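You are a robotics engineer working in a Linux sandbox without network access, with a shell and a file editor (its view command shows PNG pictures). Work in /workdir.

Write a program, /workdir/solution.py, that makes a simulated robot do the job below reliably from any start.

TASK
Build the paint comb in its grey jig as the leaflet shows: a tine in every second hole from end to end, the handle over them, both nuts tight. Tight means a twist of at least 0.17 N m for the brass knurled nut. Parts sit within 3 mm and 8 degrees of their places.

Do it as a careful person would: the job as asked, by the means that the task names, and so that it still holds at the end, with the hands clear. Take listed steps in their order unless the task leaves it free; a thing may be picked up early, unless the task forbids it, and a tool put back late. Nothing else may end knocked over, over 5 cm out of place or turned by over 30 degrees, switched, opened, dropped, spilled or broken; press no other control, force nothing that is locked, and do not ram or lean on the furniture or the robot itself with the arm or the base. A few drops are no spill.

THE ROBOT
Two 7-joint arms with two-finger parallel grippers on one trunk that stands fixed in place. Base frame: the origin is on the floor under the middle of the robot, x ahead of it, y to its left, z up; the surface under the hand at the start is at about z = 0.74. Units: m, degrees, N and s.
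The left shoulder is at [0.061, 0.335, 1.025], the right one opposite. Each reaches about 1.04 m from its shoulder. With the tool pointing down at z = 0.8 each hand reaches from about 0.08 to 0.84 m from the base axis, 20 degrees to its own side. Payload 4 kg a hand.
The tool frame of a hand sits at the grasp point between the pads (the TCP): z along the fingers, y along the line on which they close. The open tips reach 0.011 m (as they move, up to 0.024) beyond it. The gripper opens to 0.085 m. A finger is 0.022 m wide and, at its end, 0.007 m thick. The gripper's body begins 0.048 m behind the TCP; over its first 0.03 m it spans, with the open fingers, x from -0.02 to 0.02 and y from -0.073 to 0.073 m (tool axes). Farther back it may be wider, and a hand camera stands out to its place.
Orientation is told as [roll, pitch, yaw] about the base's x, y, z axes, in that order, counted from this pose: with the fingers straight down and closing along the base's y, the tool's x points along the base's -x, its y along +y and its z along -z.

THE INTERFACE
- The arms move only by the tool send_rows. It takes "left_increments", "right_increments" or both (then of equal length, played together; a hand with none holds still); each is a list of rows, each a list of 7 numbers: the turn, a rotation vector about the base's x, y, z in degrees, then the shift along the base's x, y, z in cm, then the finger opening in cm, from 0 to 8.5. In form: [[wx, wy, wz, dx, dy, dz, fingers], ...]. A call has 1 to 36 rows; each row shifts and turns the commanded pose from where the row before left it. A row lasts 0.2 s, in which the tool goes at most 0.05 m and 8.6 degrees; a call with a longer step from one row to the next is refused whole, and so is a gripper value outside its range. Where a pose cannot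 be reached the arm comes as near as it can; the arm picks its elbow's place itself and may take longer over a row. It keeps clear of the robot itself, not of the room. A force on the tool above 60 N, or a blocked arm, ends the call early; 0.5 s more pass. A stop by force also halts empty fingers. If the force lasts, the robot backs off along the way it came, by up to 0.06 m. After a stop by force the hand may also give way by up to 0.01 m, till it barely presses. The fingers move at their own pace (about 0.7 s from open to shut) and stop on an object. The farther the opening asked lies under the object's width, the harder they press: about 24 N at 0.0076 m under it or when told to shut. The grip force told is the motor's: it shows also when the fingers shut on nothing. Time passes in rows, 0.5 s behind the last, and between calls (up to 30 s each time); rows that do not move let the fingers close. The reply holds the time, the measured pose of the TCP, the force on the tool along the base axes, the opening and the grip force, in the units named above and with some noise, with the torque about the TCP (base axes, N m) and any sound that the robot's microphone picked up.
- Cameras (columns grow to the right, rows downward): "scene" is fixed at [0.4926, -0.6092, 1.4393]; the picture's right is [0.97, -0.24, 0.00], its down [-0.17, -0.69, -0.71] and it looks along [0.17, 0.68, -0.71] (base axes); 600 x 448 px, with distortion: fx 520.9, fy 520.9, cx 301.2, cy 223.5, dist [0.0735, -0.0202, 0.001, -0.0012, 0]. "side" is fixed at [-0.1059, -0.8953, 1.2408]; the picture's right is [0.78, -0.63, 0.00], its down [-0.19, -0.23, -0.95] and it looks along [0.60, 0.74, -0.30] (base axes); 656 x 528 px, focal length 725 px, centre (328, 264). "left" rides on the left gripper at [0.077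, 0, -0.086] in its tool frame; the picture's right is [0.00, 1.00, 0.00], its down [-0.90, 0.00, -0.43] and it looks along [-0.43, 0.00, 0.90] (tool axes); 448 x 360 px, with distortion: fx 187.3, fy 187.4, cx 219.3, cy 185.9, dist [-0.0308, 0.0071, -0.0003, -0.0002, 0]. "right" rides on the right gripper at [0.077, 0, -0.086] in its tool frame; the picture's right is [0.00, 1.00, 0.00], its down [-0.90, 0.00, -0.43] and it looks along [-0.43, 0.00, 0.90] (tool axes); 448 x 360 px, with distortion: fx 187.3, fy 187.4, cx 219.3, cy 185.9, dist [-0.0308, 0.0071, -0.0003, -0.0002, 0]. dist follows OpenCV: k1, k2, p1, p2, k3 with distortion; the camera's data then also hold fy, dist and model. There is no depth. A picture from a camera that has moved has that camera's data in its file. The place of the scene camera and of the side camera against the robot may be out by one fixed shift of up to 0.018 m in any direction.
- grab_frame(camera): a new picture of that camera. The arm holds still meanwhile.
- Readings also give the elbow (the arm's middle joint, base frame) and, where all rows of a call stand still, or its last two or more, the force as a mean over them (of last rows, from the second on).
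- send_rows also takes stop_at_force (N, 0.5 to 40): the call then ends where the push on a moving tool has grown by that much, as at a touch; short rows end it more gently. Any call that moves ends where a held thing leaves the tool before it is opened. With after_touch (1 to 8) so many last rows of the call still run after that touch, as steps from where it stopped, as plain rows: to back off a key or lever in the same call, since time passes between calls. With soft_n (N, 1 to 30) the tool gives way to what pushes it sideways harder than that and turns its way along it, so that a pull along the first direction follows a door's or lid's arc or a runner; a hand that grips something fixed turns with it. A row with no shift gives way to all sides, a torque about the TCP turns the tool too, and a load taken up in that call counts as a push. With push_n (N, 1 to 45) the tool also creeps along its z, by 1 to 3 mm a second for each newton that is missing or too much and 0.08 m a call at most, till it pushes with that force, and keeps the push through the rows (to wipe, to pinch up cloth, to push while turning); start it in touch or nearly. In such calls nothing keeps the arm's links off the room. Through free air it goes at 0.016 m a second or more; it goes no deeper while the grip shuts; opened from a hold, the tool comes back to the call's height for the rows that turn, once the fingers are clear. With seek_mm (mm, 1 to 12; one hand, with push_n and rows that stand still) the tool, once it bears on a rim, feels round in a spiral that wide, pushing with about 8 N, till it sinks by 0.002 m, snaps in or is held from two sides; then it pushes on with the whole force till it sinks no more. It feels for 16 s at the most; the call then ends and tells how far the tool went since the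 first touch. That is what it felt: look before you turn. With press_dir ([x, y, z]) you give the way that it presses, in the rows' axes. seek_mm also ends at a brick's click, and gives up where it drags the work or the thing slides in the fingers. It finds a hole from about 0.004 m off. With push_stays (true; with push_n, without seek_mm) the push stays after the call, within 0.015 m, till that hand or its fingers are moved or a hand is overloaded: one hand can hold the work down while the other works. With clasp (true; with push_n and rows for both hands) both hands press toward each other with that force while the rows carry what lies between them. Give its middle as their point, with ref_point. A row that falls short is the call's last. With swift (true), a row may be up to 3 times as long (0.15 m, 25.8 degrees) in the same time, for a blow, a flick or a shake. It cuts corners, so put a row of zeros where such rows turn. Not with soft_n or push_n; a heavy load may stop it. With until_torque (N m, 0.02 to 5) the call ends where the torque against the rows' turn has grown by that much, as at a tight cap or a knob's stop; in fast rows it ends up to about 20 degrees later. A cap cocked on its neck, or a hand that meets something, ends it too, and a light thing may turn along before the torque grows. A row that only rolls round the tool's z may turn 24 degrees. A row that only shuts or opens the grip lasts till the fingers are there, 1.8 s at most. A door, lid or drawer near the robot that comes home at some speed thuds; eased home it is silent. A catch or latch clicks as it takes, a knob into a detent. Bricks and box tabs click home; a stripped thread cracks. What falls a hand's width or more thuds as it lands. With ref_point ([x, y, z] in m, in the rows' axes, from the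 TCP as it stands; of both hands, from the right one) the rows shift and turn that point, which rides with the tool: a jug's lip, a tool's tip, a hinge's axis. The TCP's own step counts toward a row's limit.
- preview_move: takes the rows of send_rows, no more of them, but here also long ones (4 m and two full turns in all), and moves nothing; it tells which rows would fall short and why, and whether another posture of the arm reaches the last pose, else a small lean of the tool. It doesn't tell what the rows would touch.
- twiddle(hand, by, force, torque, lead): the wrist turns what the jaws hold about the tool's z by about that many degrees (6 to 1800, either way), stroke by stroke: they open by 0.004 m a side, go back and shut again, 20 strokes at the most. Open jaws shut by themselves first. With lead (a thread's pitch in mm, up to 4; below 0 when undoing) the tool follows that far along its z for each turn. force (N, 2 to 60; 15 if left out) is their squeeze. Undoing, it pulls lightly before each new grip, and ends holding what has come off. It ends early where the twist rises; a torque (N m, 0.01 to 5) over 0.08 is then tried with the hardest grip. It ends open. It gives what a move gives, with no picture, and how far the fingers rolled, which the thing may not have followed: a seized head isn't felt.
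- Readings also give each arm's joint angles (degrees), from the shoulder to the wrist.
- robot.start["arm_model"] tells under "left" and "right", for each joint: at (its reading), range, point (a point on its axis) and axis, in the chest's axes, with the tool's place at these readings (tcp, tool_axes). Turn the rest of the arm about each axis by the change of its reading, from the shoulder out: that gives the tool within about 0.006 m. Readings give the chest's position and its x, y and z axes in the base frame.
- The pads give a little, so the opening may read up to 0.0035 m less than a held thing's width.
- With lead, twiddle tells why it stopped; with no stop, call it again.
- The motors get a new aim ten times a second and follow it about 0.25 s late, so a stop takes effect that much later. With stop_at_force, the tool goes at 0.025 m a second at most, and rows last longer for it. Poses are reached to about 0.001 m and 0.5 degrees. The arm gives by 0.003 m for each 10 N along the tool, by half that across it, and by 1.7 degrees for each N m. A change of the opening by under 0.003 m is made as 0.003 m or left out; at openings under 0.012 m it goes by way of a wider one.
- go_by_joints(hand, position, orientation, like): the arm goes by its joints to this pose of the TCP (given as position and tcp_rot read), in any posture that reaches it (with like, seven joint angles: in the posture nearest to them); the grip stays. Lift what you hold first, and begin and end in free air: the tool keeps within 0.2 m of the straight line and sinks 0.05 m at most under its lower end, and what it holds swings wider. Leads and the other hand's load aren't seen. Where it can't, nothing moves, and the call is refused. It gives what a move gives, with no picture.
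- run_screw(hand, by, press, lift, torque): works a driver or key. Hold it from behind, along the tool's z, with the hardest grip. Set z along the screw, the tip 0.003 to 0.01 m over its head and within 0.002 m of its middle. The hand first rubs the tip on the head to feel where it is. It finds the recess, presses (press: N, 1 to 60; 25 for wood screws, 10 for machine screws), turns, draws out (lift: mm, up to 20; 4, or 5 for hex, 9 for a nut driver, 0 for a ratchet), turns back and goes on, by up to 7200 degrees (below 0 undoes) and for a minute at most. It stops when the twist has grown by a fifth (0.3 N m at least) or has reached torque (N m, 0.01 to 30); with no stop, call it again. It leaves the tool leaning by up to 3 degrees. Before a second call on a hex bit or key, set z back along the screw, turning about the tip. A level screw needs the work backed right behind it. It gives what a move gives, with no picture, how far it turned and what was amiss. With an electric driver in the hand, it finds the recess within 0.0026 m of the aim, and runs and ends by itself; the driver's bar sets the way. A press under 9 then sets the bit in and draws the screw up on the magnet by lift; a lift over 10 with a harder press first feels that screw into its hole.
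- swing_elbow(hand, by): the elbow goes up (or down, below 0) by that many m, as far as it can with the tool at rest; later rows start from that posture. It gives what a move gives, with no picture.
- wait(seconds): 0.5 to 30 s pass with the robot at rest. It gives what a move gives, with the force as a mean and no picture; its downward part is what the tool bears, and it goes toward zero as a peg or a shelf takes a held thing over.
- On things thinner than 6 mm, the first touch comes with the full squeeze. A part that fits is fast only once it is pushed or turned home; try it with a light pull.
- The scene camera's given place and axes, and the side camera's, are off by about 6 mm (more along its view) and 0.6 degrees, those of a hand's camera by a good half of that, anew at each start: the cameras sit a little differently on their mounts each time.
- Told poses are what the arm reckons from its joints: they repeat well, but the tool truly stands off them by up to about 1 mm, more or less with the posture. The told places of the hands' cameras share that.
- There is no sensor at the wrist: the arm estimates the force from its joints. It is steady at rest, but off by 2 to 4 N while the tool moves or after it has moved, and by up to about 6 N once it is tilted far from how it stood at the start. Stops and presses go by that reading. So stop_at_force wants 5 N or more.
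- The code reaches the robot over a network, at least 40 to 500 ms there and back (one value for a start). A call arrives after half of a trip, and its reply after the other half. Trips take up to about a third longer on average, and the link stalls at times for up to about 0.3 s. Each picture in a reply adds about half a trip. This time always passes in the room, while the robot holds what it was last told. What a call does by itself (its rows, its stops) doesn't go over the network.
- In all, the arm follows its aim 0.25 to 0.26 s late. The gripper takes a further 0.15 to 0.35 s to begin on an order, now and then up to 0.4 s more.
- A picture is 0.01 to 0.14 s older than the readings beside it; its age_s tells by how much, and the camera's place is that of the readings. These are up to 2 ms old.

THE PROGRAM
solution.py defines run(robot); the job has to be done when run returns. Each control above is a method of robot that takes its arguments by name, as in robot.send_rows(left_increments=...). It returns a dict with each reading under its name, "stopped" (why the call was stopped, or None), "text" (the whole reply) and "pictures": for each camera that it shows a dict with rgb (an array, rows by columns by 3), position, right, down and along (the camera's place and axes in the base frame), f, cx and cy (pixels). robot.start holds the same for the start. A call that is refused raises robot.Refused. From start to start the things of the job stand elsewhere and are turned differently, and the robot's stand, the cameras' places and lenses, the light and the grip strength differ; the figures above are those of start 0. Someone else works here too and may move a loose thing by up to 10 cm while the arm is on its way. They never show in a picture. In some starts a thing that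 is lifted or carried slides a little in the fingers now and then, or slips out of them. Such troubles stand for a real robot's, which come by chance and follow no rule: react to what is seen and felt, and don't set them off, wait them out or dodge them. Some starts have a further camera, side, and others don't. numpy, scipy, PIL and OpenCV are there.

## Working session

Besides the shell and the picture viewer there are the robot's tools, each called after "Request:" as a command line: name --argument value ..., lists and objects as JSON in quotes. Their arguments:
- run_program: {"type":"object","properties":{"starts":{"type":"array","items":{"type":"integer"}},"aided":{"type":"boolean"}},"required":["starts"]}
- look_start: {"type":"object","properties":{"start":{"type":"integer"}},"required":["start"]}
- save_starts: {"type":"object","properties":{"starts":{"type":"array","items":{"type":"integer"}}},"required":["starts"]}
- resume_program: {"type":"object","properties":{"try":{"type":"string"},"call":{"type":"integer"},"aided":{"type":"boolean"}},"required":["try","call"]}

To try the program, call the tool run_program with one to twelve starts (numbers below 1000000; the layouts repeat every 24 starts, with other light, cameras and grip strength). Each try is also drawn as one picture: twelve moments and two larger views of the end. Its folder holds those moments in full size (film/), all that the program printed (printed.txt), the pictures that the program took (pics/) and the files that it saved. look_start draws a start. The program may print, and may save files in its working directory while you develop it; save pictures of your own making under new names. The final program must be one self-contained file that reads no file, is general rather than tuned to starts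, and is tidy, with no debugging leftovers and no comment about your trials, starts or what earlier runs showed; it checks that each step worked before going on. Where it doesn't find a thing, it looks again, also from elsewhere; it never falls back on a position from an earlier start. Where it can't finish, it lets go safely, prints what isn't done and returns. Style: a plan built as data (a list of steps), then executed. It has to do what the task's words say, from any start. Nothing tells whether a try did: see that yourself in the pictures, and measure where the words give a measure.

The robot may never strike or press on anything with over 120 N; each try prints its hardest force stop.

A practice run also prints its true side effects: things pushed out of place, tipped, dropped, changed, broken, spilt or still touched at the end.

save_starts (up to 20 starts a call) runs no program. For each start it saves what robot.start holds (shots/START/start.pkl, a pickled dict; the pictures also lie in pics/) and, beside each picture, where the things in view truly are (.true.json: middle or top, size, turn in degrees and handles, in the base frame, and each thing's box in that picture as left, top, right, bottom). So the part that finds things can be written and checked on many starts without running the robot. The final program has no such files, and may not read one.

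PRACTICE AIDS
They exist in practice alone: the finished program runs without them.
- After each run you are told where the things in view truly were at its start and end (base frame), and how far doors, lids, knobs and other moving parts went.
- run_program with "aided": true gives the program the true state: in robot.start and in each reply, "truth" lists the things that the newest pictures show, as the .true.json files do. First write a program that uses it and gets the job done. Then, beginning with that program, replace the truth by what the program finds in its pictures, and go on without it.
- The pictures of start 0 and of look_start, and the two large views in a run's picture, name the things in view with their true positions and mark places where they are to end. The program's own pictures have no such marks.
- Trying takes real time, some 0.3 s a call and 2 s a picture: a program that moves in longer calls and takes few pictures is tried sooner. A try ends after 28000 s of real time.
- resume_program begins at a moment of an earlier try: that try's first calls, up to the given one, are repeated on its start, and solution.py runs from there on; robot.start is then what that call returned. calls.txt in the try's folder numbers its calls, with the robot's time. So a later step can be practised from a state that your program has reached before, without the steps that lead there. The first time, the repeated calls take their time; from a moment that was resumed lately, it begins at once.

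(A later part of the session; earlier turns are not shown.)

```bash
cd /workdir; sed -n 276,332p src/e_job.py; cat src/d_plan.py
```

```text
                    best, least = hold, cost + endings[key]
                    limit = min(limit, cost + 10 if seat is None and endings[key] < UNTURNED else least)
        trace("plan", model.name, brief(thing), "relay" * (seat is None), round(least, 1), best and (best.hand.side, brief(best.pose), best.grip.centre)) #DBG
        return best

    def plan_drag(self, model, thing):
        """A hand, its pose on a thing and a shift that brings the thing to where it can be gripped."""
        def passes(hand, pose, way):
            path = (shift(*share * way) @ pose for share in (0.25, 0.5, 0.75, 1))
            return all(stance(hand, step, 0.0, 0.02, points) < np.inf for step in path) and self.manages(hand, pose)

        points = self.points()
        options = touches(self.hands.values(), model, thing, points)
        for way in escapes(model, thing, self.work, points)[:16]:
            touch = next((touch for touch in options if passes(*touch, way)), None)
            if touch and self.plan(model, shift(*way) @ thing, None):
                return *touch, way
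        raise Setback(f"no hand can get at the {model.name}")

    # Handling

    def drag(self, model, thing):
        """Presses the shut fingertips on a thing that cannot be gripped and draws it towards the open."""
        self.forget(model, thing)
        self.lost[model] = thing
        hand, pose, way = self.plan_drag(model, thing)
        trace("drag", model.name, brief(thing), hand.side, brief(pose), np.round(way * 1000)) #DBG
        self.use(hand).travel(raised(pose, 0.005) @ shift(z=0.06), 0.0)
        hand.feel(raised(pose, 0.005), 0.004)
        if 0.001 < hand.feel(raised(pose, -0.008)) < 0.012:
            hand.resync()
            hand.rise(-0.002)
            hand.send(hand.rows_to(shift(*way) @ hand.aimed, 0.004), stop_at_force=15)
            self.lost[model] = shift(*way / 2) @ thing
        hand.rise(0.006)
        hand.back_off(0.05)
        raise Setback(f"the {model.name} had to be drawn into the open")

    def pick(self, model, thing, hold, trusted):
        """Comes down on a thing, grips and lifts it. One that is not trusted to lie there must be seen first."""
        def sighted(reach, turn):
            view = hand.look().without(others, above=apply(thing, model.middle)[2] + 0.015)
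            freedom = leeway(reach, reach, 0) if model.is_round else leeway(reach, reach, reach / 4, 0, 0, turn)
            seen, score = recheck(view, model, pose @ held, freedom)
            trace("sighted", model.name, brief(seen), round(score, 2), "off", brief(inverse(pose) @ seen @ inverse(held))) #DBG
            view.items.append((model, seen, "%.2f" % score)) #DBG
            return seen @ inverse(held) if score > 0.45 and agrees(seen, pose @ held, 0.002 * reach, 3 * turn) else None

        hand, pose, held = self.use(hold.hand), hold.pose, in_hand(model, thing, hold.pose)
        self.forget(model, thing)
        self.lost[model] = thing
        others = [solid for other, place in self.things() for solid in other.placed(place)]
        hand.travel(pose @ shift(z=max(0.045, 0.87 - pose[2, 3])), hold.opening)
        seen = sighted(4, 1.5)
        if seen is None and not trusted:
            raise Setback(f"the {model.name} is not where it was seen")
        pose = pose if seen is None else seen
# ------------------------------------------------------------------ choosing grips

PLAY = 0.014                  # how much wider than a thing the fingers come down on it
STEEPEST = 71                 # tilt of a hand
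UNTURNED = 200                # the cost of laying a thing down as it hangs
FINGERTIPS = Grip((0, 0, 0), 1, 0.0, 0.0001)


def probes(step_x, step_y, count):
    """Offsets on a grid, the nearest first; those along x count as nearer."""
    grid = sorted(product(range(-5, 6), range(-3, 4)), key=lambda k: k[0] ** 2 + 3 * k[1] ** 2)
    return [shift(i * step_x, j * step_y) for i, j in grid[:count]]


@dataclass(frozen=True)
class Fitting:
    """How a part goes into its seat."""
    entry: float              # how far it is lowered past the rim
    fall: float               # how far it falls from there when it is let go
    slack: float              # by how much the lowering may stop short
    spots: list               # where it is tried, counted from the seat


FITTINGS = {BAR: Fitting(POCKET_DEPTH, 0, 0.0035, probes(0.002, 0.0013, 15)),
            TINE: Fitting(SHAFT - 0.012, 0.012, 0.024, probes(0.0014, 0.0013, 33)),
            HANDLE: Fitting(STUD_HEIGHT, 0, 0.005, probes(0.002, 0.0013, 15)),
            NUT: Fitting(STUD_HEIGHT - PLATE_HEIGHT - THREAD_LENGTH, 0, 0.003, probes(0.0015, 0.0015, 24))}


@dataclass
class Hold:
    """A way to take a thing."""
    cost: float
    hand: Hand
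    grip: Grip
    opening: float
    pose: np.ndarray          # of the hand


def steepness(pose):
    return tilt(pose) / 2 + (tilt(pose) / 15) ** 2


def holds(hand, model, thing):
    """The ways to take a thing as it lies. A round one may be taken askew; it then turns in the fingers."""
    for grip in model.grips:
        across = model.is_round and grip.axis == 1
        if across:
            lines = [frame(yaw=bearing(thing[:2, 2]) + turn)[:3, 1] for turn in range(0, 360, 15)]
        elif model.is_round:
            lines = [frame(yaw=bearing(thing[:2, 2]) + turn)[:3, 1] for turn in (90, 270) if abs(thing[2, 2]) < 0.4]
        else:
            lines = [sign * thing[:3, grip.axis] for sign in (1, -1)]
        for line in lines:
            skew = abs(line @ thing[:3, 2]) * across
            if skew < 0.8 and abs(line[2]) < 0.75:
                base = frame(apply(thing, grip.centre), bearing(line) - 90, 0, degrees(asin(line[2])))
                cost = grip.cost + (30 + 100 * skew) * (skew > 0.1)
                for lean in range(-70, 66, 5):
                    pose = base @ grasp(grip, lean)
                    for play in (PLAY, PLAY / 2, PLAY * 2)[:3 if skew > 0.1 else 2]:
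                        yield Hold(cost + steepness(pose) + max(lean, 0) / 2 + 500 * abs(play - PLAY), hand, grip,
                                   round(grip.width + play, 3), pose)


def in_hand(model, thing, hand_pose):
    """A thing's pose in a hand's frame; a round thing is counted as spun till its y or x is along the hand's y or z."""
    held = inverse(hand_pose) @ thing
    spin = bearing(held[1, :2]) - 90 if abs(held[1, 2]) < 0.1 else bearing(held[2, :2])
    return held @ frame(yaw=spin) if model.is_round else held


def stance(hand, pose, opening, rise, points):
    """The cost of having a hand at a pose, and rising from there, among these points of things."""
    if tilt(pose) > STEEPEST or not (hand.reaches(pose) and hand.reaches(raised(pose, rise))):
        return np.inf
    room = 1000 * clearance(pose, opening, points)
    strain = 1000 * np.linalg.norm(hand.shortfall(raised(pose, rise), spare=0.008))
    return (hand.twist(pose) / 50) ** 2 + 0.25 * (10 - room) ** 2 + 0.3 * strain ** 2 if room > 1 else np.inf


def seatings(model, seat, held):
    """The poses, with their costs, in which a thing that is held so can be let go in its seat."""
    if abs(held[1, 2]) > 0.1:
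        return []
    turns = range(0, 360, 15 if model.is_round else 180)
    poses = [raised(seat, FITTINGS[model].fall) @ frame(yaw=turn) for turn in turns]
    return [(steepness(pose @ inverse(held)), pose) for pose in poses if tilt(pose @ inverse(held)) < 52]


def restings(model, held, opening, work, points):
    """The poses, with their costs, in which a thing that is held so can be let go on the table near the robot.

    A tine is laid across the robot's front. Other things are stood upright, or tipped so that they fall upright;
    one that is upside down is first turned onto its side.
    """
    if model is TINE:
        attitudes = [(0, frame(lean=sign * LYING_TILT)) for sign in (1, -1)]
    elif model is NUT:
        attitudes = [(abs(tip), frame(lean=tip)) for tip in (*range(-30, 31, 5), -95, 95)]
    else:
        attitudes = [(abs(tip), frame(roll=tip)) for tip in (*range(-40, 41, 5), -125, 125)]
    choices = []
    for cost, attitude in attitudes + [(UNTURNED, shift(*-held[:3, 3]) @ held)]:
        hand_pose = attitude @ inverse(held)
        bottom = lowest(model.placed(attitude))
        drop = max(bottom - underside(hand_pose, opening), 0)
        if tilt(hand_pose) < STEEPEST:
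            middle = apply(attitude, filling(model).mean(0))
            cost += 3000 * drop + steepness(hand_pose) / 2
            choices.append((cost, shift(*-middle[:2], drop - bottom) @ attitude))
    plan, goals = cKDTree(points[:, :2]), []
    for (cost, pose), yaw in product(sorted(choices, key=lambda choice: choice[0])[:2],
                                     range(90, 450, 180 if model is TINE else 45)):
        pose = frame(yaw=yaw) @ pose
        footprint = apply(pose, filling(model))[:, :2]
        for aside in (0, -0.07, 0.07, -0.14, 0.14):
            spot = np.array([max(0.40, NEAR_EDGE - footprint[:, 0].min()), work[1, 3] + aside])
            room = 1000 * plan.query(footprint + spot, distance_upper_bound=0.06)[0].min()
            if room > 10:
                goals.append((cost + 50 * abs(aside) + 0.01 * max(60 - room, 0) ** 2, shift(*spot, TABLE) @ pose))
    return goals


def escapes(model, thing, work, points):
    """Level shifts that take a thing away from the others, the least crowded way first."""
    body = apply(thing, filling(model))
    others = cKDTree(points[points[:, 2] > body[:, 2].min() + 0.002])

    def crowding(way):
        distances = others.query(body + np.linspace(0.2, 1, 5)[:, None, None] * way, distance_upper_bound=0.05)[0]
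        return np.exp(-distances / 0.008).mean(1).max() + 0.1 * np.exp(-distances[-1] / 0.02).mean()

    ways = [length * frame(yaw=yaw)[:3, 0] for length in (0.04, 0.07) for yaw in range(0, 360, 20)]
    least, most = NEAR_EDGE - body[:, 0].min(), max(work[0, 3] + BEHIND_JIG - body[:, 0].max(), 0)
    return sorted((way for way in ways if least < way[0] < most), key=crowding)


def touches(hands, model, thing, points):
    """Hands and the poses, the best first, in which their shut fingertips rest on the top of a thing."""
    body = apply(thing, filling(model))
    top = body[body[:, 2] > body[:, 2].max() - 0.0025]
    inner = top[np.argsort(np.linalg.norm(top - body.mean(0), axis=1))[:max(len(top) // 4, 5)]]
    spot = np.r_[inner.mean(0)[:2], body[:, 2].max()]
    poses = [frame(spot, yaw) @ grasp(FINGERTIPS, lean) for yaw in range(0, 360, 15) for lean in range(-70, 31, 10)]
    options = [(steepness(pose) + stance(hand, pose, 0.0, 0.02, points), hand, pose)
               for hand, pose in product(hands, poses)]
    return [(hand, pose) for cost, hand, pose in sorted(options, key=lambda option: option[0]) if cost < np.inf]
```

```bash
cd /workdir; cat src/b_vis.py; cat tmp/ed.py build.py; cat tmp/s.sh tmp/t.sh
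```

```text
# ------------------------------------------------------------------ seeing

class View:
    """One picture of a hand's camera, with its colour classes and the part that the hand hides."""

    def __init__(self, picture, hand_pose, opening, mount):
        u, _, vt = np.linalg.svd(np.array([picture["right"], picture["down"], picture["along"]], float).T)
        self.told = np.eye(4)
        self.told[:3, :3], self.told[:3, 3] = u @ vt, picture["position"]
        self.focal = np.array([picture["f"], picture.get("fy", picture["f"])])
        self.centre = np.array([picture["cx"], picture["cy"]])
        self.dist = np.array(picture.get("dist", np.zeros(5)), float)
        self.remount(mount)
        self.rgb = cv2.GaussianBlur(np.asarray(picture["rgb"], np.float32), (0, 0), 0.6)
        self.open = np.ones(self.rgb.shape[:2], np.float32)
        self.hide([apply(hand_pose, solid) for solid in finger_solids(opening)])
        self.tints = self._classify()
        self.items = remember_view(picture, hand_pose, opening, mount) #DBG

    def remount(self, mount):
        self.camera = self.told @ mount
        self.to_camera = inverse(self.camera)

    def _classify(self):
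        """Colour classes from 0 to 1, judged against the grey of the table."""
        shades = np.log(self.rgb + 4) @ np.float32([(1, 0, 1 / 3), (-1, -1, 1 / 3), (0, 1, 1 / 3)])
        red, blue, light = np.moveaxis(shades, 2, 0)
        table = (self.open > 0) & (abs(red) < 0.15) & (abs(blue - 0.05) < 0.14) & (light > 4.5) & (light < 5.45)
        if table.sum() > 500:
            red, blue, light = np.moveaxis(shades - np.median(shades[table], 0), 2, 0)
        else:
            red, blue, light = red, blue - 0.05, light - 5.0
        plain = ramp(abs(red) + abs(blue - 0.03), 0.30, 0.18)
        yellow = ramp(-blue - 1.6 * red, 0.12, 0.35) * ramp(red, -0.12, -0.02)
        teal = ramp(red, -0.08, -0.35) * ramp(blue - 0.3 * red, -0.08, 0.04)
        return {"dark": ramp(light, -0.05, -0.55) * plain,
                "beech": ramp(red + 0.35 * blue, 0.085, 0.145) * ramp(red, 0.10, 0.18),
                "teal": teal,
                "not teal": 1 - teal,
                "green": ramp(red, 0.05, -0.30) * ramp(blue - 0.3 * red, -0.03, -0.12),
                "brass": np.maximum(yellow, ramp(light, 0.33, 0.45) * ramp(red, 0.14, 0.08))}

    def project(self, points):
        local = apply(self.to_camera, points)
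        depth = np.maximum(local[..., 2], 0.005)
        x, y = np.clip(local[..., 0] / depth, -9, 9), np.clip(local[..., 1] / depth, -9, 9)
        k1, k2, p1, p2, k3 = self.dist
        r = np.minimum(x * x + y * y, 3.0)
        scale = 1 + r * (k1 + r * (k2 + r * k3))
        return np.stack([x * scale + 2 * p1 * x * y + p2 * (r + 2 * x * x),
                         y * scale + 2 * p2 * x * y + p1 * (r + 2 * y * y)], -1) * self.focal + self.centre

    def hide(self, solids):
        """Leaves out the parts of the picture that these convex solids cover."""
        for solid in solids:
            hull = cv2.convexHull(np.round(self.project(solid)).astype(np.int32))
            cv2.fillConvexPoly(self.open, hull, 0.0)
            cv2.polylines(self.open, [hull], True, 0.0, 3)

    def without(self, solids, above=0.0):
        view = copy.copy(self)
        view.open = self.open.copy()
        view.hide([solid for solid in solids if solid[:, 2].max() > above])
        return view

    @staticmethod
    def sample(image, pixels):
        pixels = np.asarray(pixels, np.float32)
        flat = pixels.reshape(len(pixels), -1, 2)
        values = cv2.remap(np.asarray(image, np.float32), flat[..., 0], flat[..., 1], cv2.INTER_LINEAR)
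        return values.reshape(pixels.shape[:-1] + image.shape[2:])

    def shows(self, pixels):
        return self.sample(self.open, pixels) > 0.99


@dataclass
class Marks:
    """Points of a model, each measured in a view along one direction."""
    view: View
    points: np.ndarray
    directions: np.ndarray
    places: np.ndarray
    spread: float             # pixels
    worth: np.ndarray         # what each mark adds to the proof of the sides, and of the ends

    def misses(self, pose):
        return (self.view.project(apply(pose, self.points)) * self.directions).sum(1) - self.places

    def agreement(self, pose):
        sides, ends = self.worth[abs(self.misses(pose)) < 1.2].sum(0)
        return min(sides, 1) * (0.4 + 0.6 * min(ends, 1))


def outline(view, model, pose):
    """Points on the model's silhouette and the outward directions there."""
    hulls = []
    for solid in model.solids:
        pixels = view.project(apply(pose, solid))
        order = cv2.convexHull(pixels.astype(np.float32), returnPoints=False).ravel()
        corners, pixels = solid[order], pixels[order]
        sides = np.roll(pixels, -1, 0) - pixels
        lengths = np.linalg.norm(sides, axis=1) + 1e-9
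        hulls.append((corners, pixels, np.c_[sides[:, 1], -sides[:, 0]] / lengths[:, None], lengths))
    points, directions = [], []
    for corners, _, normals, lengths in hulls:
        counts = np.clip(np.round(lengths / 2.5), 1, 80).astype(int)
        side = np.repeat(np.arange(len(counts)), counts)
        along = np.concatenate([(np.arange(n) + 0.5) / n for n in counts])[:, None]
        points.append(corners[side] * (1 - along) + np.roll(corners, -1, 0)[side] * along)
        directions.append(normals[side])
    points, directions = np.vstack(points), np.vstack(directions)
    beyond = view.project(apply(pose, points)) + 0.7 * directions
    free = np.ones(len(points), bool)
    for _, pixels, normals, _ in hulls:
        free &= (beyond @ normals.T - (pixels * normals).sum(1)).max(1) > 0
    return points[free], directions[free]


def profiles(view, model, pose, reach):
    """Looks along lines across the silhouette. Returns its marks, the lines' steps and how edge-like these are."""
    points, directions = outline(view, model, pose)
    pixels = view.project(apply(pose, points))
    steps = np.arange(-reach - 2, reach + 2.1, 0.5)
    lines = pixels[:, None] + steps[None, :, None] * directions[:, None]
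    colour, tint, shown = view.sample(view.rgb, lines), view.sample(view.tints[model.tint], lines), view.shows(lines)
    slope = np.linalg.norm(colour[:, 2:] - colour[:, :-2], axis=2)
    crest = (slope / (ndimage.maximum_filter1d(slope, 7) + 1e-6)) ** 2
    sharp = slope / (ndimage.uniform_filter1d(colour[:, 1:-1].mean(2), 13) + 4)
    # beside a dark thing there may be a shadow that is darker still
    if model.tint == "dark":
        leaving = ramp(tint[:, :-8], 0.0, 0.2) * ramp(sharp[:, 3:-3], 0.03, 0.11)
    else:
        leaving = ramp(tint[:, :-8] - tint[:, 8:], 0.1, 0.5) * ramp(sharp[:, 3:-3], 0.005, 0.04)
    shown = shown[:, :-8] & shown[:, 8:]
    merit = np.where(shown, crest[:, 3:-3] * leaving, 0.25)
    in_view = shown[:, shown.shape[1] // 2]
    lengthwise = view.project(apply(pose, points + (0.001, 0, 0))) - pixels
    at_end = abs((lengthwise * directions).sum(1)) > 0.6 * np.linalg.norm(lengthwise, axis=1)
    groups = np.c_[~at_end, at_end] | model.is_round
    worth = groups / np.maximum(groups[in_view].sum(0), np.maximum(groups.sum(0) * (0.4, 0.25), 1))
    return Marks(view, points, directions, (pixels * directions).sum(1), 0.5, worth), steps[4:-4], merit


def edge_marks(view, model, pose, reach):
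    """Finds the model's silhouette within reach pixels of where the pose puts it."""
    marks, steps, merit = profiles(view, model, pose, reach + 1)
    best = (merit * np.exp(-0.5 * (steps / (reach + 0.5)) ** 2))[:, 2:-2].argmax(1)
    window = best[:, None] + np.arange(5)
    peak = np.take_along_axis(merit, window, 1)
    weights = np.maximum(peak - 0.4 * peak.max(1, keepdims=True), 0) + 1e-9
    found = peak[:, 2] > 0.35
    places = marks.places + (weights * steps[window]).sum(1) / weights.sum(1)
    worth = marks.worth[found]
    if model.is_round:
        worth[:, 1] = 1 / max(found.sum(), 1)
    return Marks(view, marks.points[found], marks.directions[found], places[found], marks.spread, worth)


def hole_marks(view, model, pose, reach):
    """Finds the model's holes, as colourless spots, within reach pixels of where the pose puts them."""
    points, places, expected = [], [], 0
    for hole in model.holes:
        centre = apply(pose, hole)
        pixel = view.project(centre)
        radius = view.focal[0] * model.bore / 2 / max(apply(view.to_camera, centre)[2], 0.05)
        size = int(reach + 1.7 * radius + 3)
        grid = np.dstack(np.meshgrid(np.arange(-size, size + 1), np.arange(-size, size + 1))) + np.round(pixel)
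        distance = np.linalg.norm(grid - pixel, axis=2)
        if radius < 1.4 or not view.shows(grid)[distance < radius + 2].all():
            continue
        expected += 1
        colour = view.sample(view.rgb, grid) @ np.float32((-1, 1, 0) if model.tint == "teal" else (1, 0, -1))
        palest = np.where(distance <= reach, cv2.GaussianBlur(colour, (0, 0), 0.6 * radius), np.inf).argmin()
        spot = grid.reshape(-1, 2)[palest]
        for _ in range(2):
            distance = np.linalg.norm(grid - spot, axis=2)
            core, ring = distance < 1.2 * radius + 1.2, abs(distance - 1.3 * radius - 2) < 1
            around = np.median(colour[ring])
            depth = around - colour[core].min()
            weights = ramp(around - colour, 0.25 * depth, 0.6 * depth + 1e-6) * core + 1e-9
            spot = (weights[..., None] * grid).sum((0, 1)) / weights.sum()
        if depth > 0.15 * around > 0 and np.percentile(colour[ring], 15) > around - 0.6 * depth:
            points += [hole, hole]
            places += list(spot)
    return Marks(view, np.reshape(points, (-1, 3)), np.tile(np.eye(2), (len(points) // 2, 1)), np.array(places),
                 0.15, np.full((len(points), 2), 0.5 / max(expected, 1)))


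def gradient(misses, freedom, step):
    """How the misses change when each part of a step changes by as much as it is free to."""
    error = misses(step)
    return np.array([misses(step + 0.01 * change) - error for change in np.diag(freedom)[freedom > 0]]).T / 0.01


def solve(misses, freedom, step):
    """Improves a step by robust least squares; each of its parts is expected to lie within its freedom."""
    free, slopes = freedom > 0, gradient(misses, freedom, step)
    scaled = step[free] / freedom[free]
    error = misses(step) - slopes @ scaled
    for tolerance in (8, 4, 2, 2, 2):
        weights = 1 / (1 + ((error + slopes @ scaled) / tolerance) ** 2)
        scaled = -np.linalg.solve(slopes.T @ (weights[:, None] * slopes) + np.eye(free.sum()),
                                  slopes.T @ (weights * error))
    step = np.zeros(len(step))
    step[free] = scaled * freedom[free]
    return step


def consensus(sights, guess, freedom):
    """The step from a guess that puts most of the silhouettes on edges. A sight is a view and a model."""
    reach, slopes, merits = 24, [], []
    for view, model in sights:
        marks, _, merit = profiles(view, model, guess, reach)
        slopes.append(gradient(lambda step: marks.misses(guess @ nudge(step)), freedom, np.zeros(6)))
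        merits.append(merit * (marks.worth @ (0.6, 0.4))[:, None] / len(sights))
    slopes, merits = np.vstack(slopes).astype(np.float32), np.vstack(merits)
    scatter = np.random.default_rng(0).normal(size=(2400, slopes.shape[1])).astype(np.float32)
    best, rows = 0 * scatter[:1], np.arange(len(slopes))
    for scale in (1, 0.3, 0.1, 0.04):
        blur = np.clip(0.4 * scale * np.linalg.norm(slopes, axis=1).mean(), 1, 6)
        trials = np.vstack([best, np.resize(best, scatter.shape) + scale * scatter])
        columns = np.clip(2 * (trials @ slopes.T + reach) + 0.5, 0, 4 * reach).astype(np.intp)
        scores = ndimage.gaussian_filter1d(merits, blur)[rows, columns].sum(1) * np.hypot(1, blur / 2)
        best = trials[np.argsort(0.01 * (trials ** 2).sum(1) - scores)[:int(60 * scale) + 4]]
    step = np.zeros(6)
    step[freedom > 0] = best[0] * freedom[freedom > 0]
    return step


def polish(sights, guess, freedom, step, finder, reaches):
    """Draws a step from a guess onto marks. Returns the step and how well it agrees, from 0 to 1."""
    for reach in reaches:
        found = [finder(view, model, guess @ nudge(step), reach) for view, model in sights]
        step = solve(lambda trial: np.hstack([marks.misses(guess @ nudge(trial)) / marks.spread for marks in found]),
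                     freedom, step)
    return step, np.mean([marks.agreement(guess @ nudge(step)) for marks in found])


def fit(sights, guess, freedom):
    """Fits a thing by its silhouette and then, more finely, by its holes. Returns its pose and a score up to 1."""
    sights = [(view, model) for view, model in sights
              if view.shows(view.project(apply(guess, filling(model)))).mean() > 0.1]
    if not sights:
        return guess, 0.0
    step, score = polish(sights, guess, freedom, consensus(sights, guess, freedom), edge_marks, (2, 1.5))
    pose = guess @ nudge(step)
    drilled = [(view, model) for view, model in sights if model.holes]
    if drilled and score > 0.2:
        step, agreement = polish(drilled, pose, freedom / 4, np.zeros(6), hole_marks, (3, 2))
        if agreement > 0.6:
            return pose @ nudge(step), score + 0.3 * (1 - score)
    return pose, score


def refit(view, model, guess, freedom):
    return fit([(view, model)], guess, freedom)


def recheck(view, model, pose, freedom):
    """Fits a thing again, however it lies, with a freedom that is counted from the level."""
    level = frame(pose[:3, 3], angles(pose)[0])
    lie = inverse(level) @ pose
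    found, score = refit(view, model.moved(lie), level, freedom)
    return found @ lie, score


def candidates(view, model, level, around, radius):
    """Level poses, best first, where the model's plan covers a patch of its own colour."""
    length, width, height = model.plan
    cell = 0.003 if length > 0.1 else 0.0015
    count = fft.next_fast_len(int((2 * radius + length + 0.03) / cell))
    axis = (np.arange(count) - count // 2) * cell
    x, y = np.meshgrid(axis, axis)
    pixels = view.project(np.dstack([x + around[0], y + around[1], np.full(x.shape, level + height)]))
    evidence = (view.sample(view.tints[model.tint], pixels) - 0.4) * view.shows(pixels)
    spectrum = fft.rfft2(evidence.astype(np.float32))
    best, yaws = np.full(x.shape, -1.0), np.zeros(x.shape)
    for yaw in np.arange(0, 180, 4) if length > width else [0]:
        c, s = np.cos(np.radians(yaw)), np.sin(np.radians(yaw))
        outside = (np.maximum(abs(c * x + s * y) - length / 2, abs(c * y - s * x) - width / 2)
                   if length > width else np.hypot(x, y) - width / 2)
        inner, band = outside < 0, (outside > 0.003) & (outside < 0.003 + min(0.012, width / 2))
        kernel = fft.ifftshift(inner / inner.sum() - band / band.sum()).astype(np.float32)
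        score = fft.irfft2(spectrum * fft.rfft2(kernel), x.shape)
        yaws[score > best] = yaw
        best = np.maximum(best, score)
    best[np.hypot(x, y) > radius] = -1
    poses = []
    while len(poses) < model.count + 2 and best.max() > 0.25:
        k = np.unravel_index(best.argmax(), best.shape)
        poses.append(frame((x[k] + around[0], y[k] + around[1], level), yaws[k]))
        best[np.hypot(x - x[k], y - y[k]) < max(0.015, length / 3)] = -1
    return poses


def distinct(model, fits):
    """Of poses with their scores, the good ones that are not the same thing again, the surest first."""
    poses = []
    for pose, score in sorted(fits, key=lambda entry: -entry[1]):
        if score > model.least_score and all(apart(pose, other) > model.plan[1] * 0.7 for other in poses):
            poses.append(pose)
    return poses[:model.count]


def find(view, model, around, radius):
    """The poses of the upright things of this kind that one view shows within a radius of a pose."""
    fits = [refit(view, model, guess, model.freedom)
            for guess in candidates(view, model, model.levels[0], around[:2, 3], radius)]
    trace("find", model.name, [(brief(p), round(q, 2)) for p, q in fits if q > 0.3]) #DBG
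    view.items += [(model, p, "%.2f" % q) for p, q in fits] #DBG
    return distinct(model, fits)


def rod_evidence(views, starts, ends, radius):
    """How much each of these lines looks like a thin steel rod, from 0 to 1."""
    points = starts[:, None] + np.linspace(0.1, 0.95, 12)[:, None] * (ends - starts)[:, None]
    total, count = 0.0, 5.0
    for view in views:
        pixels = view.project(points)
        along = pixels[:, -1] - pixels[:, 0]
        length = np.linalg.norm(along, axis=1, keepdims=True) + 1e-6
        half = view.focal[0] * radius / np.maximum(apply(view.to_camera, points)[..., 2:], 0.05)
        across = half * (-1, -0.45, 0, 0.45, 1) + (-1.8, 0, 0, 0, 1.8)
        lines = pixels[:, :, None] + across[..., None] * (along[:, ::-1] * (1, -1) / length)[:, None, None]
        shades = view.sample(view.rgb, lines) @ np.float32([(1 / 3, 1), (1 / 3, 0), (1 / 3, -1)])
        inner, outer = shades[:, :, 1:-1], shades[:, :, (0, -1)]
        brighter, darker = inner.max(2) - outer.max(2), outer.min(2) - inner.min(2)
        excess = np.maximum(brighter[..., 0], 0) + np.maximum(darker, 0).sum(2)
        shown = view.shows(pixels) & (length > 5 * half[:, 0])
        total = total + (ramp(excess / (outer[..., 0].mean(2) + 20), 0.02, 0.25) * shown).sum(1)
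        count = count + shown.sum(1)
    return total / count


def carve(views, model, around, radius, solids):
    """Lumps of the model's colour that the views agree on, each as its middle and its longest direction."""
    cell = 0.003 if model.is_round else 0.005
    axis = np.arange(-radius, radius, cell)
    grid = np.stack(np.meshgrid(axis + around[0, 3], axis + around[1, 3], np.arange(TABLE + 0.003, 0.89, cell)), -1)
    votes = 0
    for view in views:
        tinted = ramp(view.tints[model.tint], 0.2, 0.6)
        verdicts = tinted * view.open - 0.7 * (1 - tinted) * view.without(solids).open
        votes = votes + view.sample(verdicts, view.project(grid))
    labels, _ = ndimage.label(votes > 1.2)
    lumps = []
    for number, part in enumerate(ndimage.find_objects(labels), 1):
        inside = labels[part] == number
        points, weights = grid[part][inside], (votes[part][inside] - 1) ** 2
        if 0.02 < len(points) * cell ** 3 / np.prod(np.ptp(np.vstack(model.solids), axis=0)) < 12:
            lumps.append((weights.sum(), np.average(points, 0, weights), longest_direction(points, weights)))
    return [lump[1:] for lump in sorted(lumps, key=lambda lump: -lump[0])[:model.count + 3]]


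def coverage(views, model, pose):
    """How well a round thing's colour fills its silhouettes and ends there, from 0 to 1."""
    inside, outside = [], []
    for view in views:
        points, directions = outline(view, model, pose)
        centre = view.project(apply(pose, model.middle))
        spokes = view.project(apply(pose, points)) - centre
        for values, pixels in ((inside, centre + np.multiply.outer((0.35, 0.55, 0.75), spokes)),
                               (outside, centre + 1.3 * spokes + 1.5 * directions)):
            values.extend(view.sample(view.tints[model.tint], pixels)[view.shows(pixels)])
    return sum(inside) / (len(inside) + 40) - sum(outside) / (len(outside) + 13)


def fit_upright(views, model, middle):
    """Fits a round thing that stands upright about there; it is set on its level if that is near."""
    sights = [(view, model) for view in views]
    pose, score = fit(sights, frame(middle - model.middle), leeway(3, 3, 4))
    level = min(model.levels, key=lambda level: abs(level - pose[2, 3]))
    if abs(level - pose[2, 3]) < 0.003:
        return fit(sights, raised(pose, level - pose[2, 3]), leeway(2, 2, 0))
    return pose, score


def fit_tine(views, middle):
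    """Fits a tine by its head and, unless it hangs in a hole, by its shaft."""
    def shaft(yaws, leans):
        poses = np.array([frame(middle, yaw, lean) for yaw in yaws for lean in leans])
        poses = poses[middle[2] - poses[:, 2, 2] * (SHAFT + TINE.middle[2]) > TABLE - 0.004]
        axes = poses[:, :3, 2]
        evidence = rod_evidence(views, middle - axes * 0.008, middle - axes * (SHAFT + 0.004), 0.002)
        best = (evidence * (1 - 0.5 * ramp(-axes[:, 2], 0, 0.4))).argmax()   # a tip seldom points up
        return poses[best] @ shift(*-TINE.middle), evidence[best]

    upright, score = fit_upright(views, TINE, middle)
    middle = apply(upright, TINE.middle)
    pose, evidence = shaft(range(0, 360, 4), range(0, 181, 4))
    if middle[2] > TINE.levels[0] and (evidence < 0.5 or tilt(pose) < 15):
        return upright, score
    for spread in (6, 3):
        pose, score = fit([(view, TINE) for view in views], pose, leeway(2, 2, 2))
        middle = apply(pose, TINE.middle)
        steps = np.linspace(-spread, spread, 13)
        pose, evidence = shaft(bearing(-pose[:3, 2]) + steps, tilt(pose) + 2 * steps)
    trace("shaft", brief(pose), round(tilt(pose), 1), round(middle[2] * 1000, 1), round(score, 2), round(evidence, 2)) #DBG
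    level = min((TABLE, BOARD), key=lambda level: abs(level + LYING_HEIGHT - middle[2]))
    if abs(level + LYING_HEIGHT - middle[2]) < 0.003:
        lean = LYING_TILT if abs(tilt(pose) - LYING_TILT) < (20 if on_clear_table(pose) else 7) else tilt(pose)
        pose = frame((*middle[:2], level + LYING_HEIGHT), bearing(-pose[:3, 2]), lean) @ shift(*-TINE.middle)
    return pose, np.sqrt(score * ramp(evidence, 0.1, 0.5))


def fit_nut(views, middle):
    """Fits a nut that lies flat or else stands on its rim or leans."""
    pose, score = fit_upright(views, NUT, middle)
    if score > 0.7:
        return pose, score
    guesses = [frame(middle, yaw, lean) @ shift(*-NUT.middle) for lean in (30, 80) for yaw in range(0, 360, 45)]
    other, agreement = max((fit([(view, NUT) for view in views], guess, leeway(3, 3, 3, 12, 12)) for guess in guesses),
                           key=lambda entry: entry[1])
    return (other, agreement - 0.1) if agreement - 0.1 > score else (pose, score)


def fit_long(views, model, middle, direction):
    """Fits a long thing, trying each way in which it may be rolled about its length."""
    sights = [(view, model) for view in views]
    fits = []
    for roll in (0, 90, -90, 30, -30, 60, -60, 120, -120, 150, -150, 180):
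        guess = frame(middle, bearing(direction), degrees(asin(direction[2])), roll) @ shift(*-model.middle * 0.8)
        pose, score = fit(sights, guess, leeway(15, 5, 5, 10 if roll else 0, 3, 2))
        if score > 0.2:
            pose, score = fit(sights, pose, leeway(6, 2, 2, 5 if roll else 0, 1, 1))
        if model.rods:
            ends = np.array([apply(pose, [(x, 0, z) for z in heights]) for x, _, heights in model.rods])
            score *= 0.6 + 0.4 * ramp(rod_evidence(views, ends[:, 0], ends[:, 1], 0.003).mean(), 0.1, 0.6)
        fits.append((pose, score if roll else score + 0.1 * score))
        if fits[0][1] > 0.85:
            break
    return max(fits, key=lambda entry: entry[1])


def locate(views, model, around, radius, known):
    """Poses and scores of things of this kind, however they lie, that several views show among known things."""
    solids = [solid for other, pose in known for solid in other.placed(pose)]
    alike = [apply(pose, solid) for other, pose in known if other.tint == model.tint for solid in other.solids]
    views = [view.without(alike) for view in views]
    fits = []
    for middle, direction in carve(views, model, around, radius, solids):
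        clear = [view.without(solids, above=middle[2] + 0.015) for view in views]
        if model.is_round:
            pose, score = (fit_tine if model is TINE else fit_nut)(clear, middle)
            fits.append((pose, 0.5 * score + 0.65 * coverage(clear, model, pose)))
        else:
            fits.append(fit_long(clear, model, middle, direction))
    trace("locate", model.name, [(brief(p), round(q, 2)) for p, q in fits]) #DBG
    for view in views: view.items += [(model, p, "%.2f" % q) for p, q in fits] #DBG
    return fits


def adjust_mount(things, freedom, points, sightings):
    """Finds how a camera truly sits on its hand from things that it saw from several sides.

    A sighting is a view, a thing's number and the pixels of these points of it.
    Returns the mount, the things as they were found and the typical miss in pixels.
    """
    def placed(step):
        return [thing @ nudge(part) for thing, part in zip(things, step[6:].reshape(-1, 6))]

    def misses(step):
        poses = placed(step)
        for view in {view for view, _, _ in sightings}:
            view.remount(nudge(step[:6]))
        return np.ravel([view.project(apply(poses[k], points)) - pixels for view, k, pixels in sightings])

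    freedom = np.r_[leeway(3, 3, 6, 0.4, 0.4, 0.4), np.tile(freedom, len(things))]
    step = np.zeros(len(freedom))
    for _ in range(4):
        step = solve(lambda trial: misses(trial) / 0.3, freedom, step)
    return nudge(step[:6]), placed(step), float(np.percentile(abs(misses(step)), 80))


def sub(f,a,b):
    f='/workdir/src/'+{'a':'a_geo','b':'b_vis','c':'c_hand','d':'d_plan','e':'e_job'}.get(f,f)+'.py'
    s=open(f).read(); assert s.count(a)==1,(f,a,s.count(a)); open(f,'w').write(s.replace(a,b))
"""build.py final | dev [stop=N] [resume=RUN:STEP]"""
import sys,pickle,glob
src=''.join(open(f).read() for f in sorted(glob.glob('/workdir/src/[a-z]_*.py')))
opt=dict(a.split('=') for a in sys.argv[2:])
if sys.argv[1]=='final':
    out=''.join(l for l in src.splitlines(True) if '#DBG' not in l)
else:
    res=None
    if 'resume' in opt:
        r,k=opt['resume'].split(':'); res=pickle.load(open(f'/workdir/runs/{r}/ckpt.pkl','rb'))[int(k)]; print('resume at call',res[1])
    out=src+open('/workdir/dev/dbg.py').read()+f"RESUME={res!r}\nSTOP_AT={opt.get('stop',99)}\n"+(open(opt['extra']).read() if 'extra' in opt else '')
open('/workdir/solution.py','w').write(out); compile(out,'solution.py','exec'); print(len(out.splitlines()),'lines')
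#!/bin/bash
# s.sh run [pattern] : short story of a run
grep -hE "${2:-STEP|SETBACK|DROP|TRUE|plan |sunk|rest |Traceback|Error|screw|push}" /workdir/runs/$1/debug.txt | grep -v '^ *[0-9.]* #[0-9]*    [lr] ' | sed -E 's/-0\.0\b/0/g; s/\.0\b//g; s/\.[0-9]\b//g; s/ +/ /g; s/#[0-9]+ //; s/SETBACK .*(jig|hole [0-9]|tines|its stud|nut) (the|no) /!! \2 /; s/, \(0, 0, 0[.0-9]*\)//; s/slipped out of the fingers/slipped/' | grep -v 'slipped$' | cut -c1-${3:-150}
#!/bin/bash
# t.sh run t0 t1 [exclude] [width]: compact trace
awk -v a=$2 -v b=$3 '$1>=a && $1<=b' /workdir/runs/$1/debug.txt | grep -vE "${4:-   view |preview|shaft|locate}" | sed -E 's/-0\.0\b/0/g; s/\.0\b//g; s/ Tz [-0-9.]+//; s/ j7 [-0-9.]+//; s/ +/ /g; s/\["?stopped in row [0-9]+ \([a-z]+ hand\): the force on the tool ch.*/STOP/; s/(F \[[-0-9]+)\.[0-9]+, ([-0-9]+)\.[0-9]+, ([-0-9]+)\.[0-9]+/\1 \2 \3/' | cut -c1-${5:-150}
```

```bash
cd /workdir; grep -n "SETBACK" runs/032_start503/debug.txt | cut -c1-200; grep -n -B6 -A3 "left the" runs/032_start503/debug.txt | cut -c1-260 | head -60
```

```text
262: 274.9 #167 SETBACK set the handle over the tines the handle slipped out of the fingers
324: 346.9 #212 SETBACK set the first nut on its stud the nut slipped out of the fingers
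326: 347.3 #213 SETBACK set the first nut on its stud the left arm was stopped: stopped in row 1 (left hand): the held thing left the tool; the commanded pose is now the measured one
367: 392.4 #239 SETBACK set the first nut on its stud the nut is not seen in its seat
255- 266.2 #162    l 3 (715.2 557.6 828.4|-105.3 -0.0 -0.2) e[0.2 -0.4 0.4 0.2 -0.0 -0.2] F [-0.6, 0.82, -1.93] Tz 0.08 w 0.0315 0.1 j7 -47.7   
256- 268.5 #163    l 9 (715.1 557.2 792.7|-105.3 -0.0 -0.2) e[0.1 -0.8 -0.3 0.2 -0.0 -0.2] F [-0.7, 0.7, 0.4] Tz 0.05 w 0.0315 0.1 j7 -47.2  6 
257- 268.5 #164    view 44
258- 268.5 #164 sighted handle (714.1 556.5 745.1|-105.6 2.8 0.0) 1.0 off (-0.0 -0.8 -0.3|-0.1 0.0 0.0)
259- 270.1 #165    l 1 (715.0 557.4 792.8|-105.3 -0.0 -0.2) e[0.0 -0.6 -0.2 0.2 -0.0 -0.2] F [-0.83, 0.71, 0.46] Tz 0.05 w 0.0179 41.2 j7 -47.1   
260- 271.4 #166    l 3 (714.2 557.8 828.3|-105.3 -0.0 -0.2) e[-0.8 -0.2 0.3 0.2 -0.0 -0.2] F [0.0, 0.8, -3.5] Tz -0.03 w 0.0179 40.8 j7 -47.7   
261: 274.9 #167    l 24 (698.2 295.5 913.7|149.5 -1.8 0.0) e[9.2 146.5 -3.3 59.0 1.2 0.0] F [-1.3, 0.6, -0.5] Tz 0.04 w 0.0072 0.0 j7 30.8   [heard: thud, stopped in row 15 (left hand): the held thing left the tool; the commanded pose is now the measured one]
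262- 274.9 #167 SETBACK set the handle over the tines the handle slipped out of the fingers
263- 278.7 #168    l 16 (642.0 246.2 889.0|41.4 0.2 -0.2) e[0.0 0.2 -1.0 -0.1 0.2 -0.2] F [0.08, 0.37, -0.7] Tz 0.13 w 0.0851 0.1 j7 120.8   
264- 278.7 #169    view 45
--
319- 344.2 #209    l 9 (673.2 -224.0 779.5|135.3 -24.7 0.1) e[-0.8 0.0 1.5 0.3 0.3 0.1] F [-0.8, 1.8, -0.9] Tz 0.05 w 0.038 0.0 j7 2.0  6 
320- 344.2 #210    view 57
321- 344.2 #210 sighted nut (676.0 -225.5 749.0|135.0 0.0 -0.0) 0.96 off (0.9 -0.4 0.4|-0.0 0.0 -0.0)
322- 345.7 #211    l 1 (673.2 -223.8 779.7|135.3 -24.7 0.1) e[-0.8 0.2 1.7 0.3 0.3 0.1] F [-0.63, 1.95, -0.81] Tz 0.02 w 0.0243 35.8 j7 1.9   
323- 346.9 #212    l 3 (673.4 -222.9 813.7|135.3 -24.7 0.1) e[-0.6 1.1 0.7 0.3 0.3 0.1] F [0.1, 1.0, -2.4] Tz -0.22 w 0.0179 2.1 j7 2.1   
324- 346.9 #212 SETBACK set the first nut on its stud the nut slipped out of the fingers
325: 347.3 #213    l 5 (673.5 -223.4 815.1|135.3 -24.7 0.1) e[18.5 -17.4 -53.9 -0.2 -0.2 0.1] F [-0.5, 1.3, -2.2] Tz -0.24 w 0.0148 0.0 j7 2.0   [stopped in row 1 (left hand): the held thing left the tool; the commanded pose is now the measured one]
326: 347.3 #213 SETBACK set the first nut on its stud the left arm was stopped: stopped in row 1 (left hand): the held thing left the tool; the commanded pose is now the measured one
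327- 347.3 #213 plan nut (776.7 -229.1 749.0|0.0 0.0 0.0)  52.2 (right, (770.6 -230.8 777.3|-165.0 -35.0 0.0), (0, 0, 0.0055))
328- 349.1 #214    l 5 (655.6 -205.3 870.6|135.3 -24.7 0.1) e[0.6 0.7 0.6 -0.2 -0.2 0.1] F [0.2, -0.2, -2.4] Tz -0.01 w 0.0148 0.0 j7 1.7   
329- 354.2 #215    l 23 (409.9 479.5 1020.0|-160.3 -0.3 0.4) e[-0.1 -0.5 0.0 -0.3 -0.3 0.4] F [-0.3, 0.78, -1.48] Tz -0.07 w 0.0148 0.1 j7 8.7   
```

```bash
cd /workdir; tmp/s.sh 032_start487 | sed -n 1,70p
```

```text
 0 STEP 0 look over the tines and nuts
 18 STEP 1 look over the bar and handle
 42 STEP 2 find the jig
 58 STEP 3 lay the bar in the jig
 58 plan bar (730 298 749|174 0 0) 9 (left, (728 299 778|174 -5 0))
 87 sunk bar -0
 105 STEP 4 put a tine into hole 1
 105 plan tine (671 -156 799|0 0 0) 26 (left, (668 -154 827|150 -20 0))
 126 sunk tine -0
 131 STEP 5 put a tine into hole 3
 131 plan tine (720 -164 799|0 0 0) 32 (left, (717 -162 827|150 -25 0))
 153 sunk tine -0
 158 STEP 6 put a tine into hole 5
 158 plan tine (621 -147 799|0 0 0) 12 (left, (618 -145 827|150 -10 0))
 181 sunk tine 0
 186 STEP 7 put a tine into hole 7
 186 plan tine (769 -172 799|0 0 0) 29 (right, (766 -173 827|-165 -20 0))
 213 sunk tine -1
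 218 STEP 8 put a tine into hole 9
 218 plan tine (818 -180 799|0 0 0) 22 (right, (816 -181 827|-165 -15 0))
 248 plan tine (711 -83 746|-26 84 0) relay 3 (right, (706 -81 767|154 0 0))
 266 !! the fingers did not shut on the tine
 282 plan tine (710 -86 746|-23 84 0) relay 9 (right, (705 -84 767|-23 0 0))
 297 !! the fingers did not shut on the tine
 310 plan tine (713 -83 746|-24 84 0) relay 32 (right, (703 -78 770|155 -30 0))
 328 !! the fingers did not shut on the tine
 345 plan tine (719 -86 746|-20 84 0) relay 33 (right, (714 -84 767|159 0 0))
 360 !! the right arm was stopped: stopped in row 1 (right hand): the force on the tool passed its limit at 60 N (the readings are from after the stop
 377 plan tine (721 -87 746|-23 84 0) relay 33 (right, (716 -85 767|157 0 0))
 397 !! the right arm fell short
 414 plan tine (721 -87 746|-24 84 0) relay 33 (right, (716 -85 767|156 0 0))
 435 !! the fingers did not shut on the tine
 479 plan tine (727 -79 746|-32 84 0) relay 47 (right, (720 -75 768|-32 5 0))
 494 rest (400 108 746|-90 84 0) (400 115 768|-90 5 0)
 501 !! the tine was laid down for a better grip
 527 plan tine (400 107 746|-87 84 0) 67 (left, (399 123 767|92 -50 0))
 564 sunk tine 35
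 571 sunk tine 0
 583 STEP 9 set the handle over the tines
 583 plan handle (677 494 744|151 -2 0) 18 (left, (671 497 794|151 -15 0))
 612 sunk handle 29
 621 sunk handle 31
 632 sunk handle 0
 650 STEP 10 set the first nut on its stud
 650 plan nut (673 -210 749|0 0 0) 45 (right, (669 -213 777|-135 -30 0))
 682 plan nut (675 -211 749|0 0 0) 41 (right, (671 -215 777|-135 -30 0))
 710 sunk nut -0
 726 STEP 11 tighten the first nut
 726 screw left 0 280
 885 STEP 12 set the second nut on its stud
 885 plan nut (768 -232 749|0 0 0) 19 (right, (766 -234 776|-135 -10 0))
 915 sunk nut -0
 929 STEP 13 tighten the second nut
 929 screw right -20 120
```

```bash
cd /workdir; tmp/t.sh 032_start487 228 362 "   view |preview|shaft|locate|stock" 190 | grep -v " [lr] [0-9][0-9] (" | head -70
```

```text
 229.1 #130 r 1 (817.2 -182.2 827.5|-165.1 -15.4 -0.1) e[0.2 -0.2 0.5 -0.1 -0.4 -0.1] F [-0 1 1] w 0.0128 27.5 
 231 #131 r 5 (817.4 -182.4 883.8|-165.1 -15.4 -0.1) e[0.4 -0.4 0.8 -0.1 -0.4 -0.1] F [0 0 0] w 0.0128 26.6 
 233.1 #132 SETBACK put a tine into hole 9 the tine slipped out of the fingers
 248.5 #140 plan tine (711.7 -83.8 746.3|-26 84.5 0) relay 3.5 (right, (706.7 -81.4 767.8|154 0 0), (0, 0, 0.0055))
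 253.5 #142 sighted tine (711.2 -84.5 746.3|154 -84.5 0) 0.73 off (0 0.9 0|0 0 0)
 255.5 #143 r 4 (706.8 -80.6 802.9|153.9 0.1 0) e[0.8 1.4 -0.1 -0.1 0.1 0] F [0, 0.63, 0.28] w 0.0273 0 
 256.8 #144 r 3 (706 -82.1 802.9|153.9 0.1 0) e[0 -0.1 -0.1 -0.1 0.1 0] F [0 0 0] w 0.0273 0 
 259.8 #145 r 9 (705.7 -82 772.6|153.9 0.1 0.1) e[-0.3 0 4.6 -0.1 0.1 0.1] F [-0 0 0] w 0.0273 1 6 STOP
 261.2 #146 r 2 (705.7 -81.7 772.6|153.9 0.1 0.1) e[-0.3 0.3 4.6 -0.1 0.1 0.1] F [-0 0 0] w 0.0273 0.7 6 STOP
 261.2 #147 sighted tine (711 -83.9 746.3|154 -84.5 0) 0.86 off (0.5 -0.5 0|0 0 0)
 263.2 #148 r 1 (706 -81.3 776|153.9 0 0) e[0 0.7 3 -0.1 0 0] F [-1, 0.19, 1.97] w 0.0029 0.2 
 265.1 #149 r 1 (705.8 -81.5 776.2|153.9 0.1 0.1) e[-0.2 0.5 3.2 -0.1 0.1 0.1] F [-0 0 -0] w 0.0268 0.1 
 266.8 #150 r 4 (706.2 -81.7 822.8|153.9 0.1 0) e[0.2 0.3 -0.2 -0.1 0.1 0] F [0 0 -0] w 0.0268 0 
 266.8 #150 SETBACK put a tine into hole 9 the fingers did not shut on the tine
 282 #158 plan tine (710.8 -86.6 746.3|-23.5 84.5 0) relay 9.8 (right, (705.7 -84.4 767.8|-23.5 0 0), (0, 0, 0.0055))
 285.4 #159 r 7 (705 -83.6 869.3|-23.5 -0.2 0) e[-1 0.4 -0.7 0 -0.2 0] F [1 0 0] w 0.0275 0 
 285.4 #160 sighted tine (711 -86.5 746.3|-23.5 84.5 0) 1 off (0.2 0.1 0|0 0 0)
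 287.4 #161 r 4 (705.6 -84.4 802.1|-23.5 -0.2 0) e[-0.4 -0.4 -0.9 0 -0.2 0] F [0 -0 0] w 0.0275 0 
 290.2 #162 r 9 (705.4 -84.5 772.4|-23.5 -0.2 -0.1) e[-0.6 -0.5 4.4 0 -0.2 -0.1] F [0 -0 3] w 0.0275 0.3 6 STOP
 291.6 #163 r 2 (705.5 -84.1 772.4|-23.5 -0.2 -0.1) e[-0.5 -0.1 4.4 0 -0.2 -0.1] F [0 -0 3] w 0.0275 0.4 6 STOP
 291.6 #164 sighted tine (711.7 -86.6 746.3|-23.5 84.5 0) 1 off (0.7 0.3 0|0 0 0)
 293.8 #165 r 1 (706 -83.5 776.1|-23.6 0.1 0.2) e[0 0.5 4.1 -0.1 0.1 0.2] F [0 -0 6] w 0 21.6 
 295.8 #166 r 1 (706.1 -83.6 776.2|-23.5 0 0) e[0.1 0.4 4.2 0 0 0] F [0 -0 2] w 0.0268 0.1 
 297.3 #167 r 4 (705.4 -84.1 822.1|-23.5 0 0.1) e[-0.6 -0.1 0.1 0 0 0.1] F [0 -0 0] w 0.0268 0.1 
 297.3 #167 SETBACK put a tine into hole 9 the fingers did not shut on the tine
 299.5 #168 r 7 (642.1 -56.4 890.4|-24 0.3 0) e[0.1 -0.4 0.4 0 0.3 0] F [0 -0 0] w 0.0847 0.1 
 310.9 #175 plan tine (713.5 -83.3 746.3|-24.5 84.5 0) relay 32.7 (right, (703.9 -78.9 770|155.5 -30 0), (0, 0, 0.0055))
 316.6 #177 sighted tine (713.6 -83.3 746.3|155.5 -84.5 0) 1 off (-0.1 0 0|0 0 0)
 318.6 #178 r 4 (688.5 -71.8 800.1|155.3 -30 0) e[0.5 0.2 0.1 -0.2 0 0] F [1 -0 -1] w 0.0268 0.1 
 321.4 #179 r 9 (702.4 -77.9 774.7|155.3 -30 0.1) e[-1.6 1.1 4.7 -0.2 0 0.1] F [-0 0 1] w 0.0268 0.5 6 STOP
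 322.8 #180 r 2 (702.2 -77.7 774.7|155.3 -30 0.1) e[-1.8 1.3 4.7 -0.2 0 0.1] F [-0 0 1] w 0.0273 0.8 6 STOP
 322.8 #181 sighted tine (713.5 -83.3 746.3|155.5 -84.5 0) 0.76 off (0.1 0.1 0.1|0 0 0)
 325.7 #182 r 1 (702 -77.8 774.8|155.3 -30.1 -0.1) e[0 0.2 -0.2 -0.2 -0.1 -0.1] F [-0 0 2] w 0 22.3 
 327.2 #183 r 1 (702 -78.4 774.8|155.3 -30.1 0) e[0 -0.4 -0.2 -0.2 -0.1 0] F [-0 1 1] w 0.0268 0 
 328.8 #184 r 4 (678.8 -68.4 817.6|155.3 -30.1 -0.1) e[-0.2 -0.4 -0.4 -0.2 -0.1 -0.1] F [-0 0 0] w 0.0268 0.1 
 328.8 #184 SETBACK put a tine into hole 9 the fingers did not shut on the tine
 330.3 #185 r 4 (651.8 -55.9 869.6|155.3 -30.1 -0.1) e[-0.2 0.1 -0.4 -0.2 -0.1 -0.1] F [-0.8, 0, 1.1] w 0.0268 0 
 345.5 #193 plan tine (719.7 -86.6 746.3|-20.5 84.5 0) relay 33.3 (right, (714.6 -84.6 767.8|159.5 0 0), (0, 0, 0.0055))
 353 #195 sighted tine (719 -87.3 746.3|159.5 -84.5 0) 0.59 off (0.4 1 0|0 0 0)
 355 #196 r 4 (714.7 -85.3 802.3|159.3 0.1 0) e[0.7 -0.3 -0.7 -0.2 0.1 0] F [0 0 -1] w 0.0275 0 
 357.7 #197 r 9 (714.4 -85.5 772.4|159.3 0.1 0.1) e[0.4 -0.5 4.4 -0.2 0.1 0.1] F [-0 0 1] w 0.0275 0.3 6 STOP
 358.9 #198 r 2 (714.6 -85.1 772.3|159.2 0 0.1) e[0.6 -0.1 4.3 -0.3 0 0.1] F [-0 -0 5] w 0.0279 1.1 6 
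 358.9 #199 sighted tine (719.2 -86.6 746.3|159.5 -84.5 0) 0.84 off (0.1 -0.8 0|0 0 0)
 360.7 #200 r 1 (714.7 -86.5 775|159.2 -0.3 0.5) e[0.7 -1.5 7 -0.3 -0.3 0.5] F [-1 -1 6] w 0.0099 0.9 [stops so far: 1, the hardest at 60 N, stopped in row 1 (right hand): the force on the t
 360.7 #200 SETBACK put a tine into hole 9 the right arm was stopped: stopped in row 1 (right hand): the force on the tool passed its limit at 60 N (the readings are from after the stop); th
```

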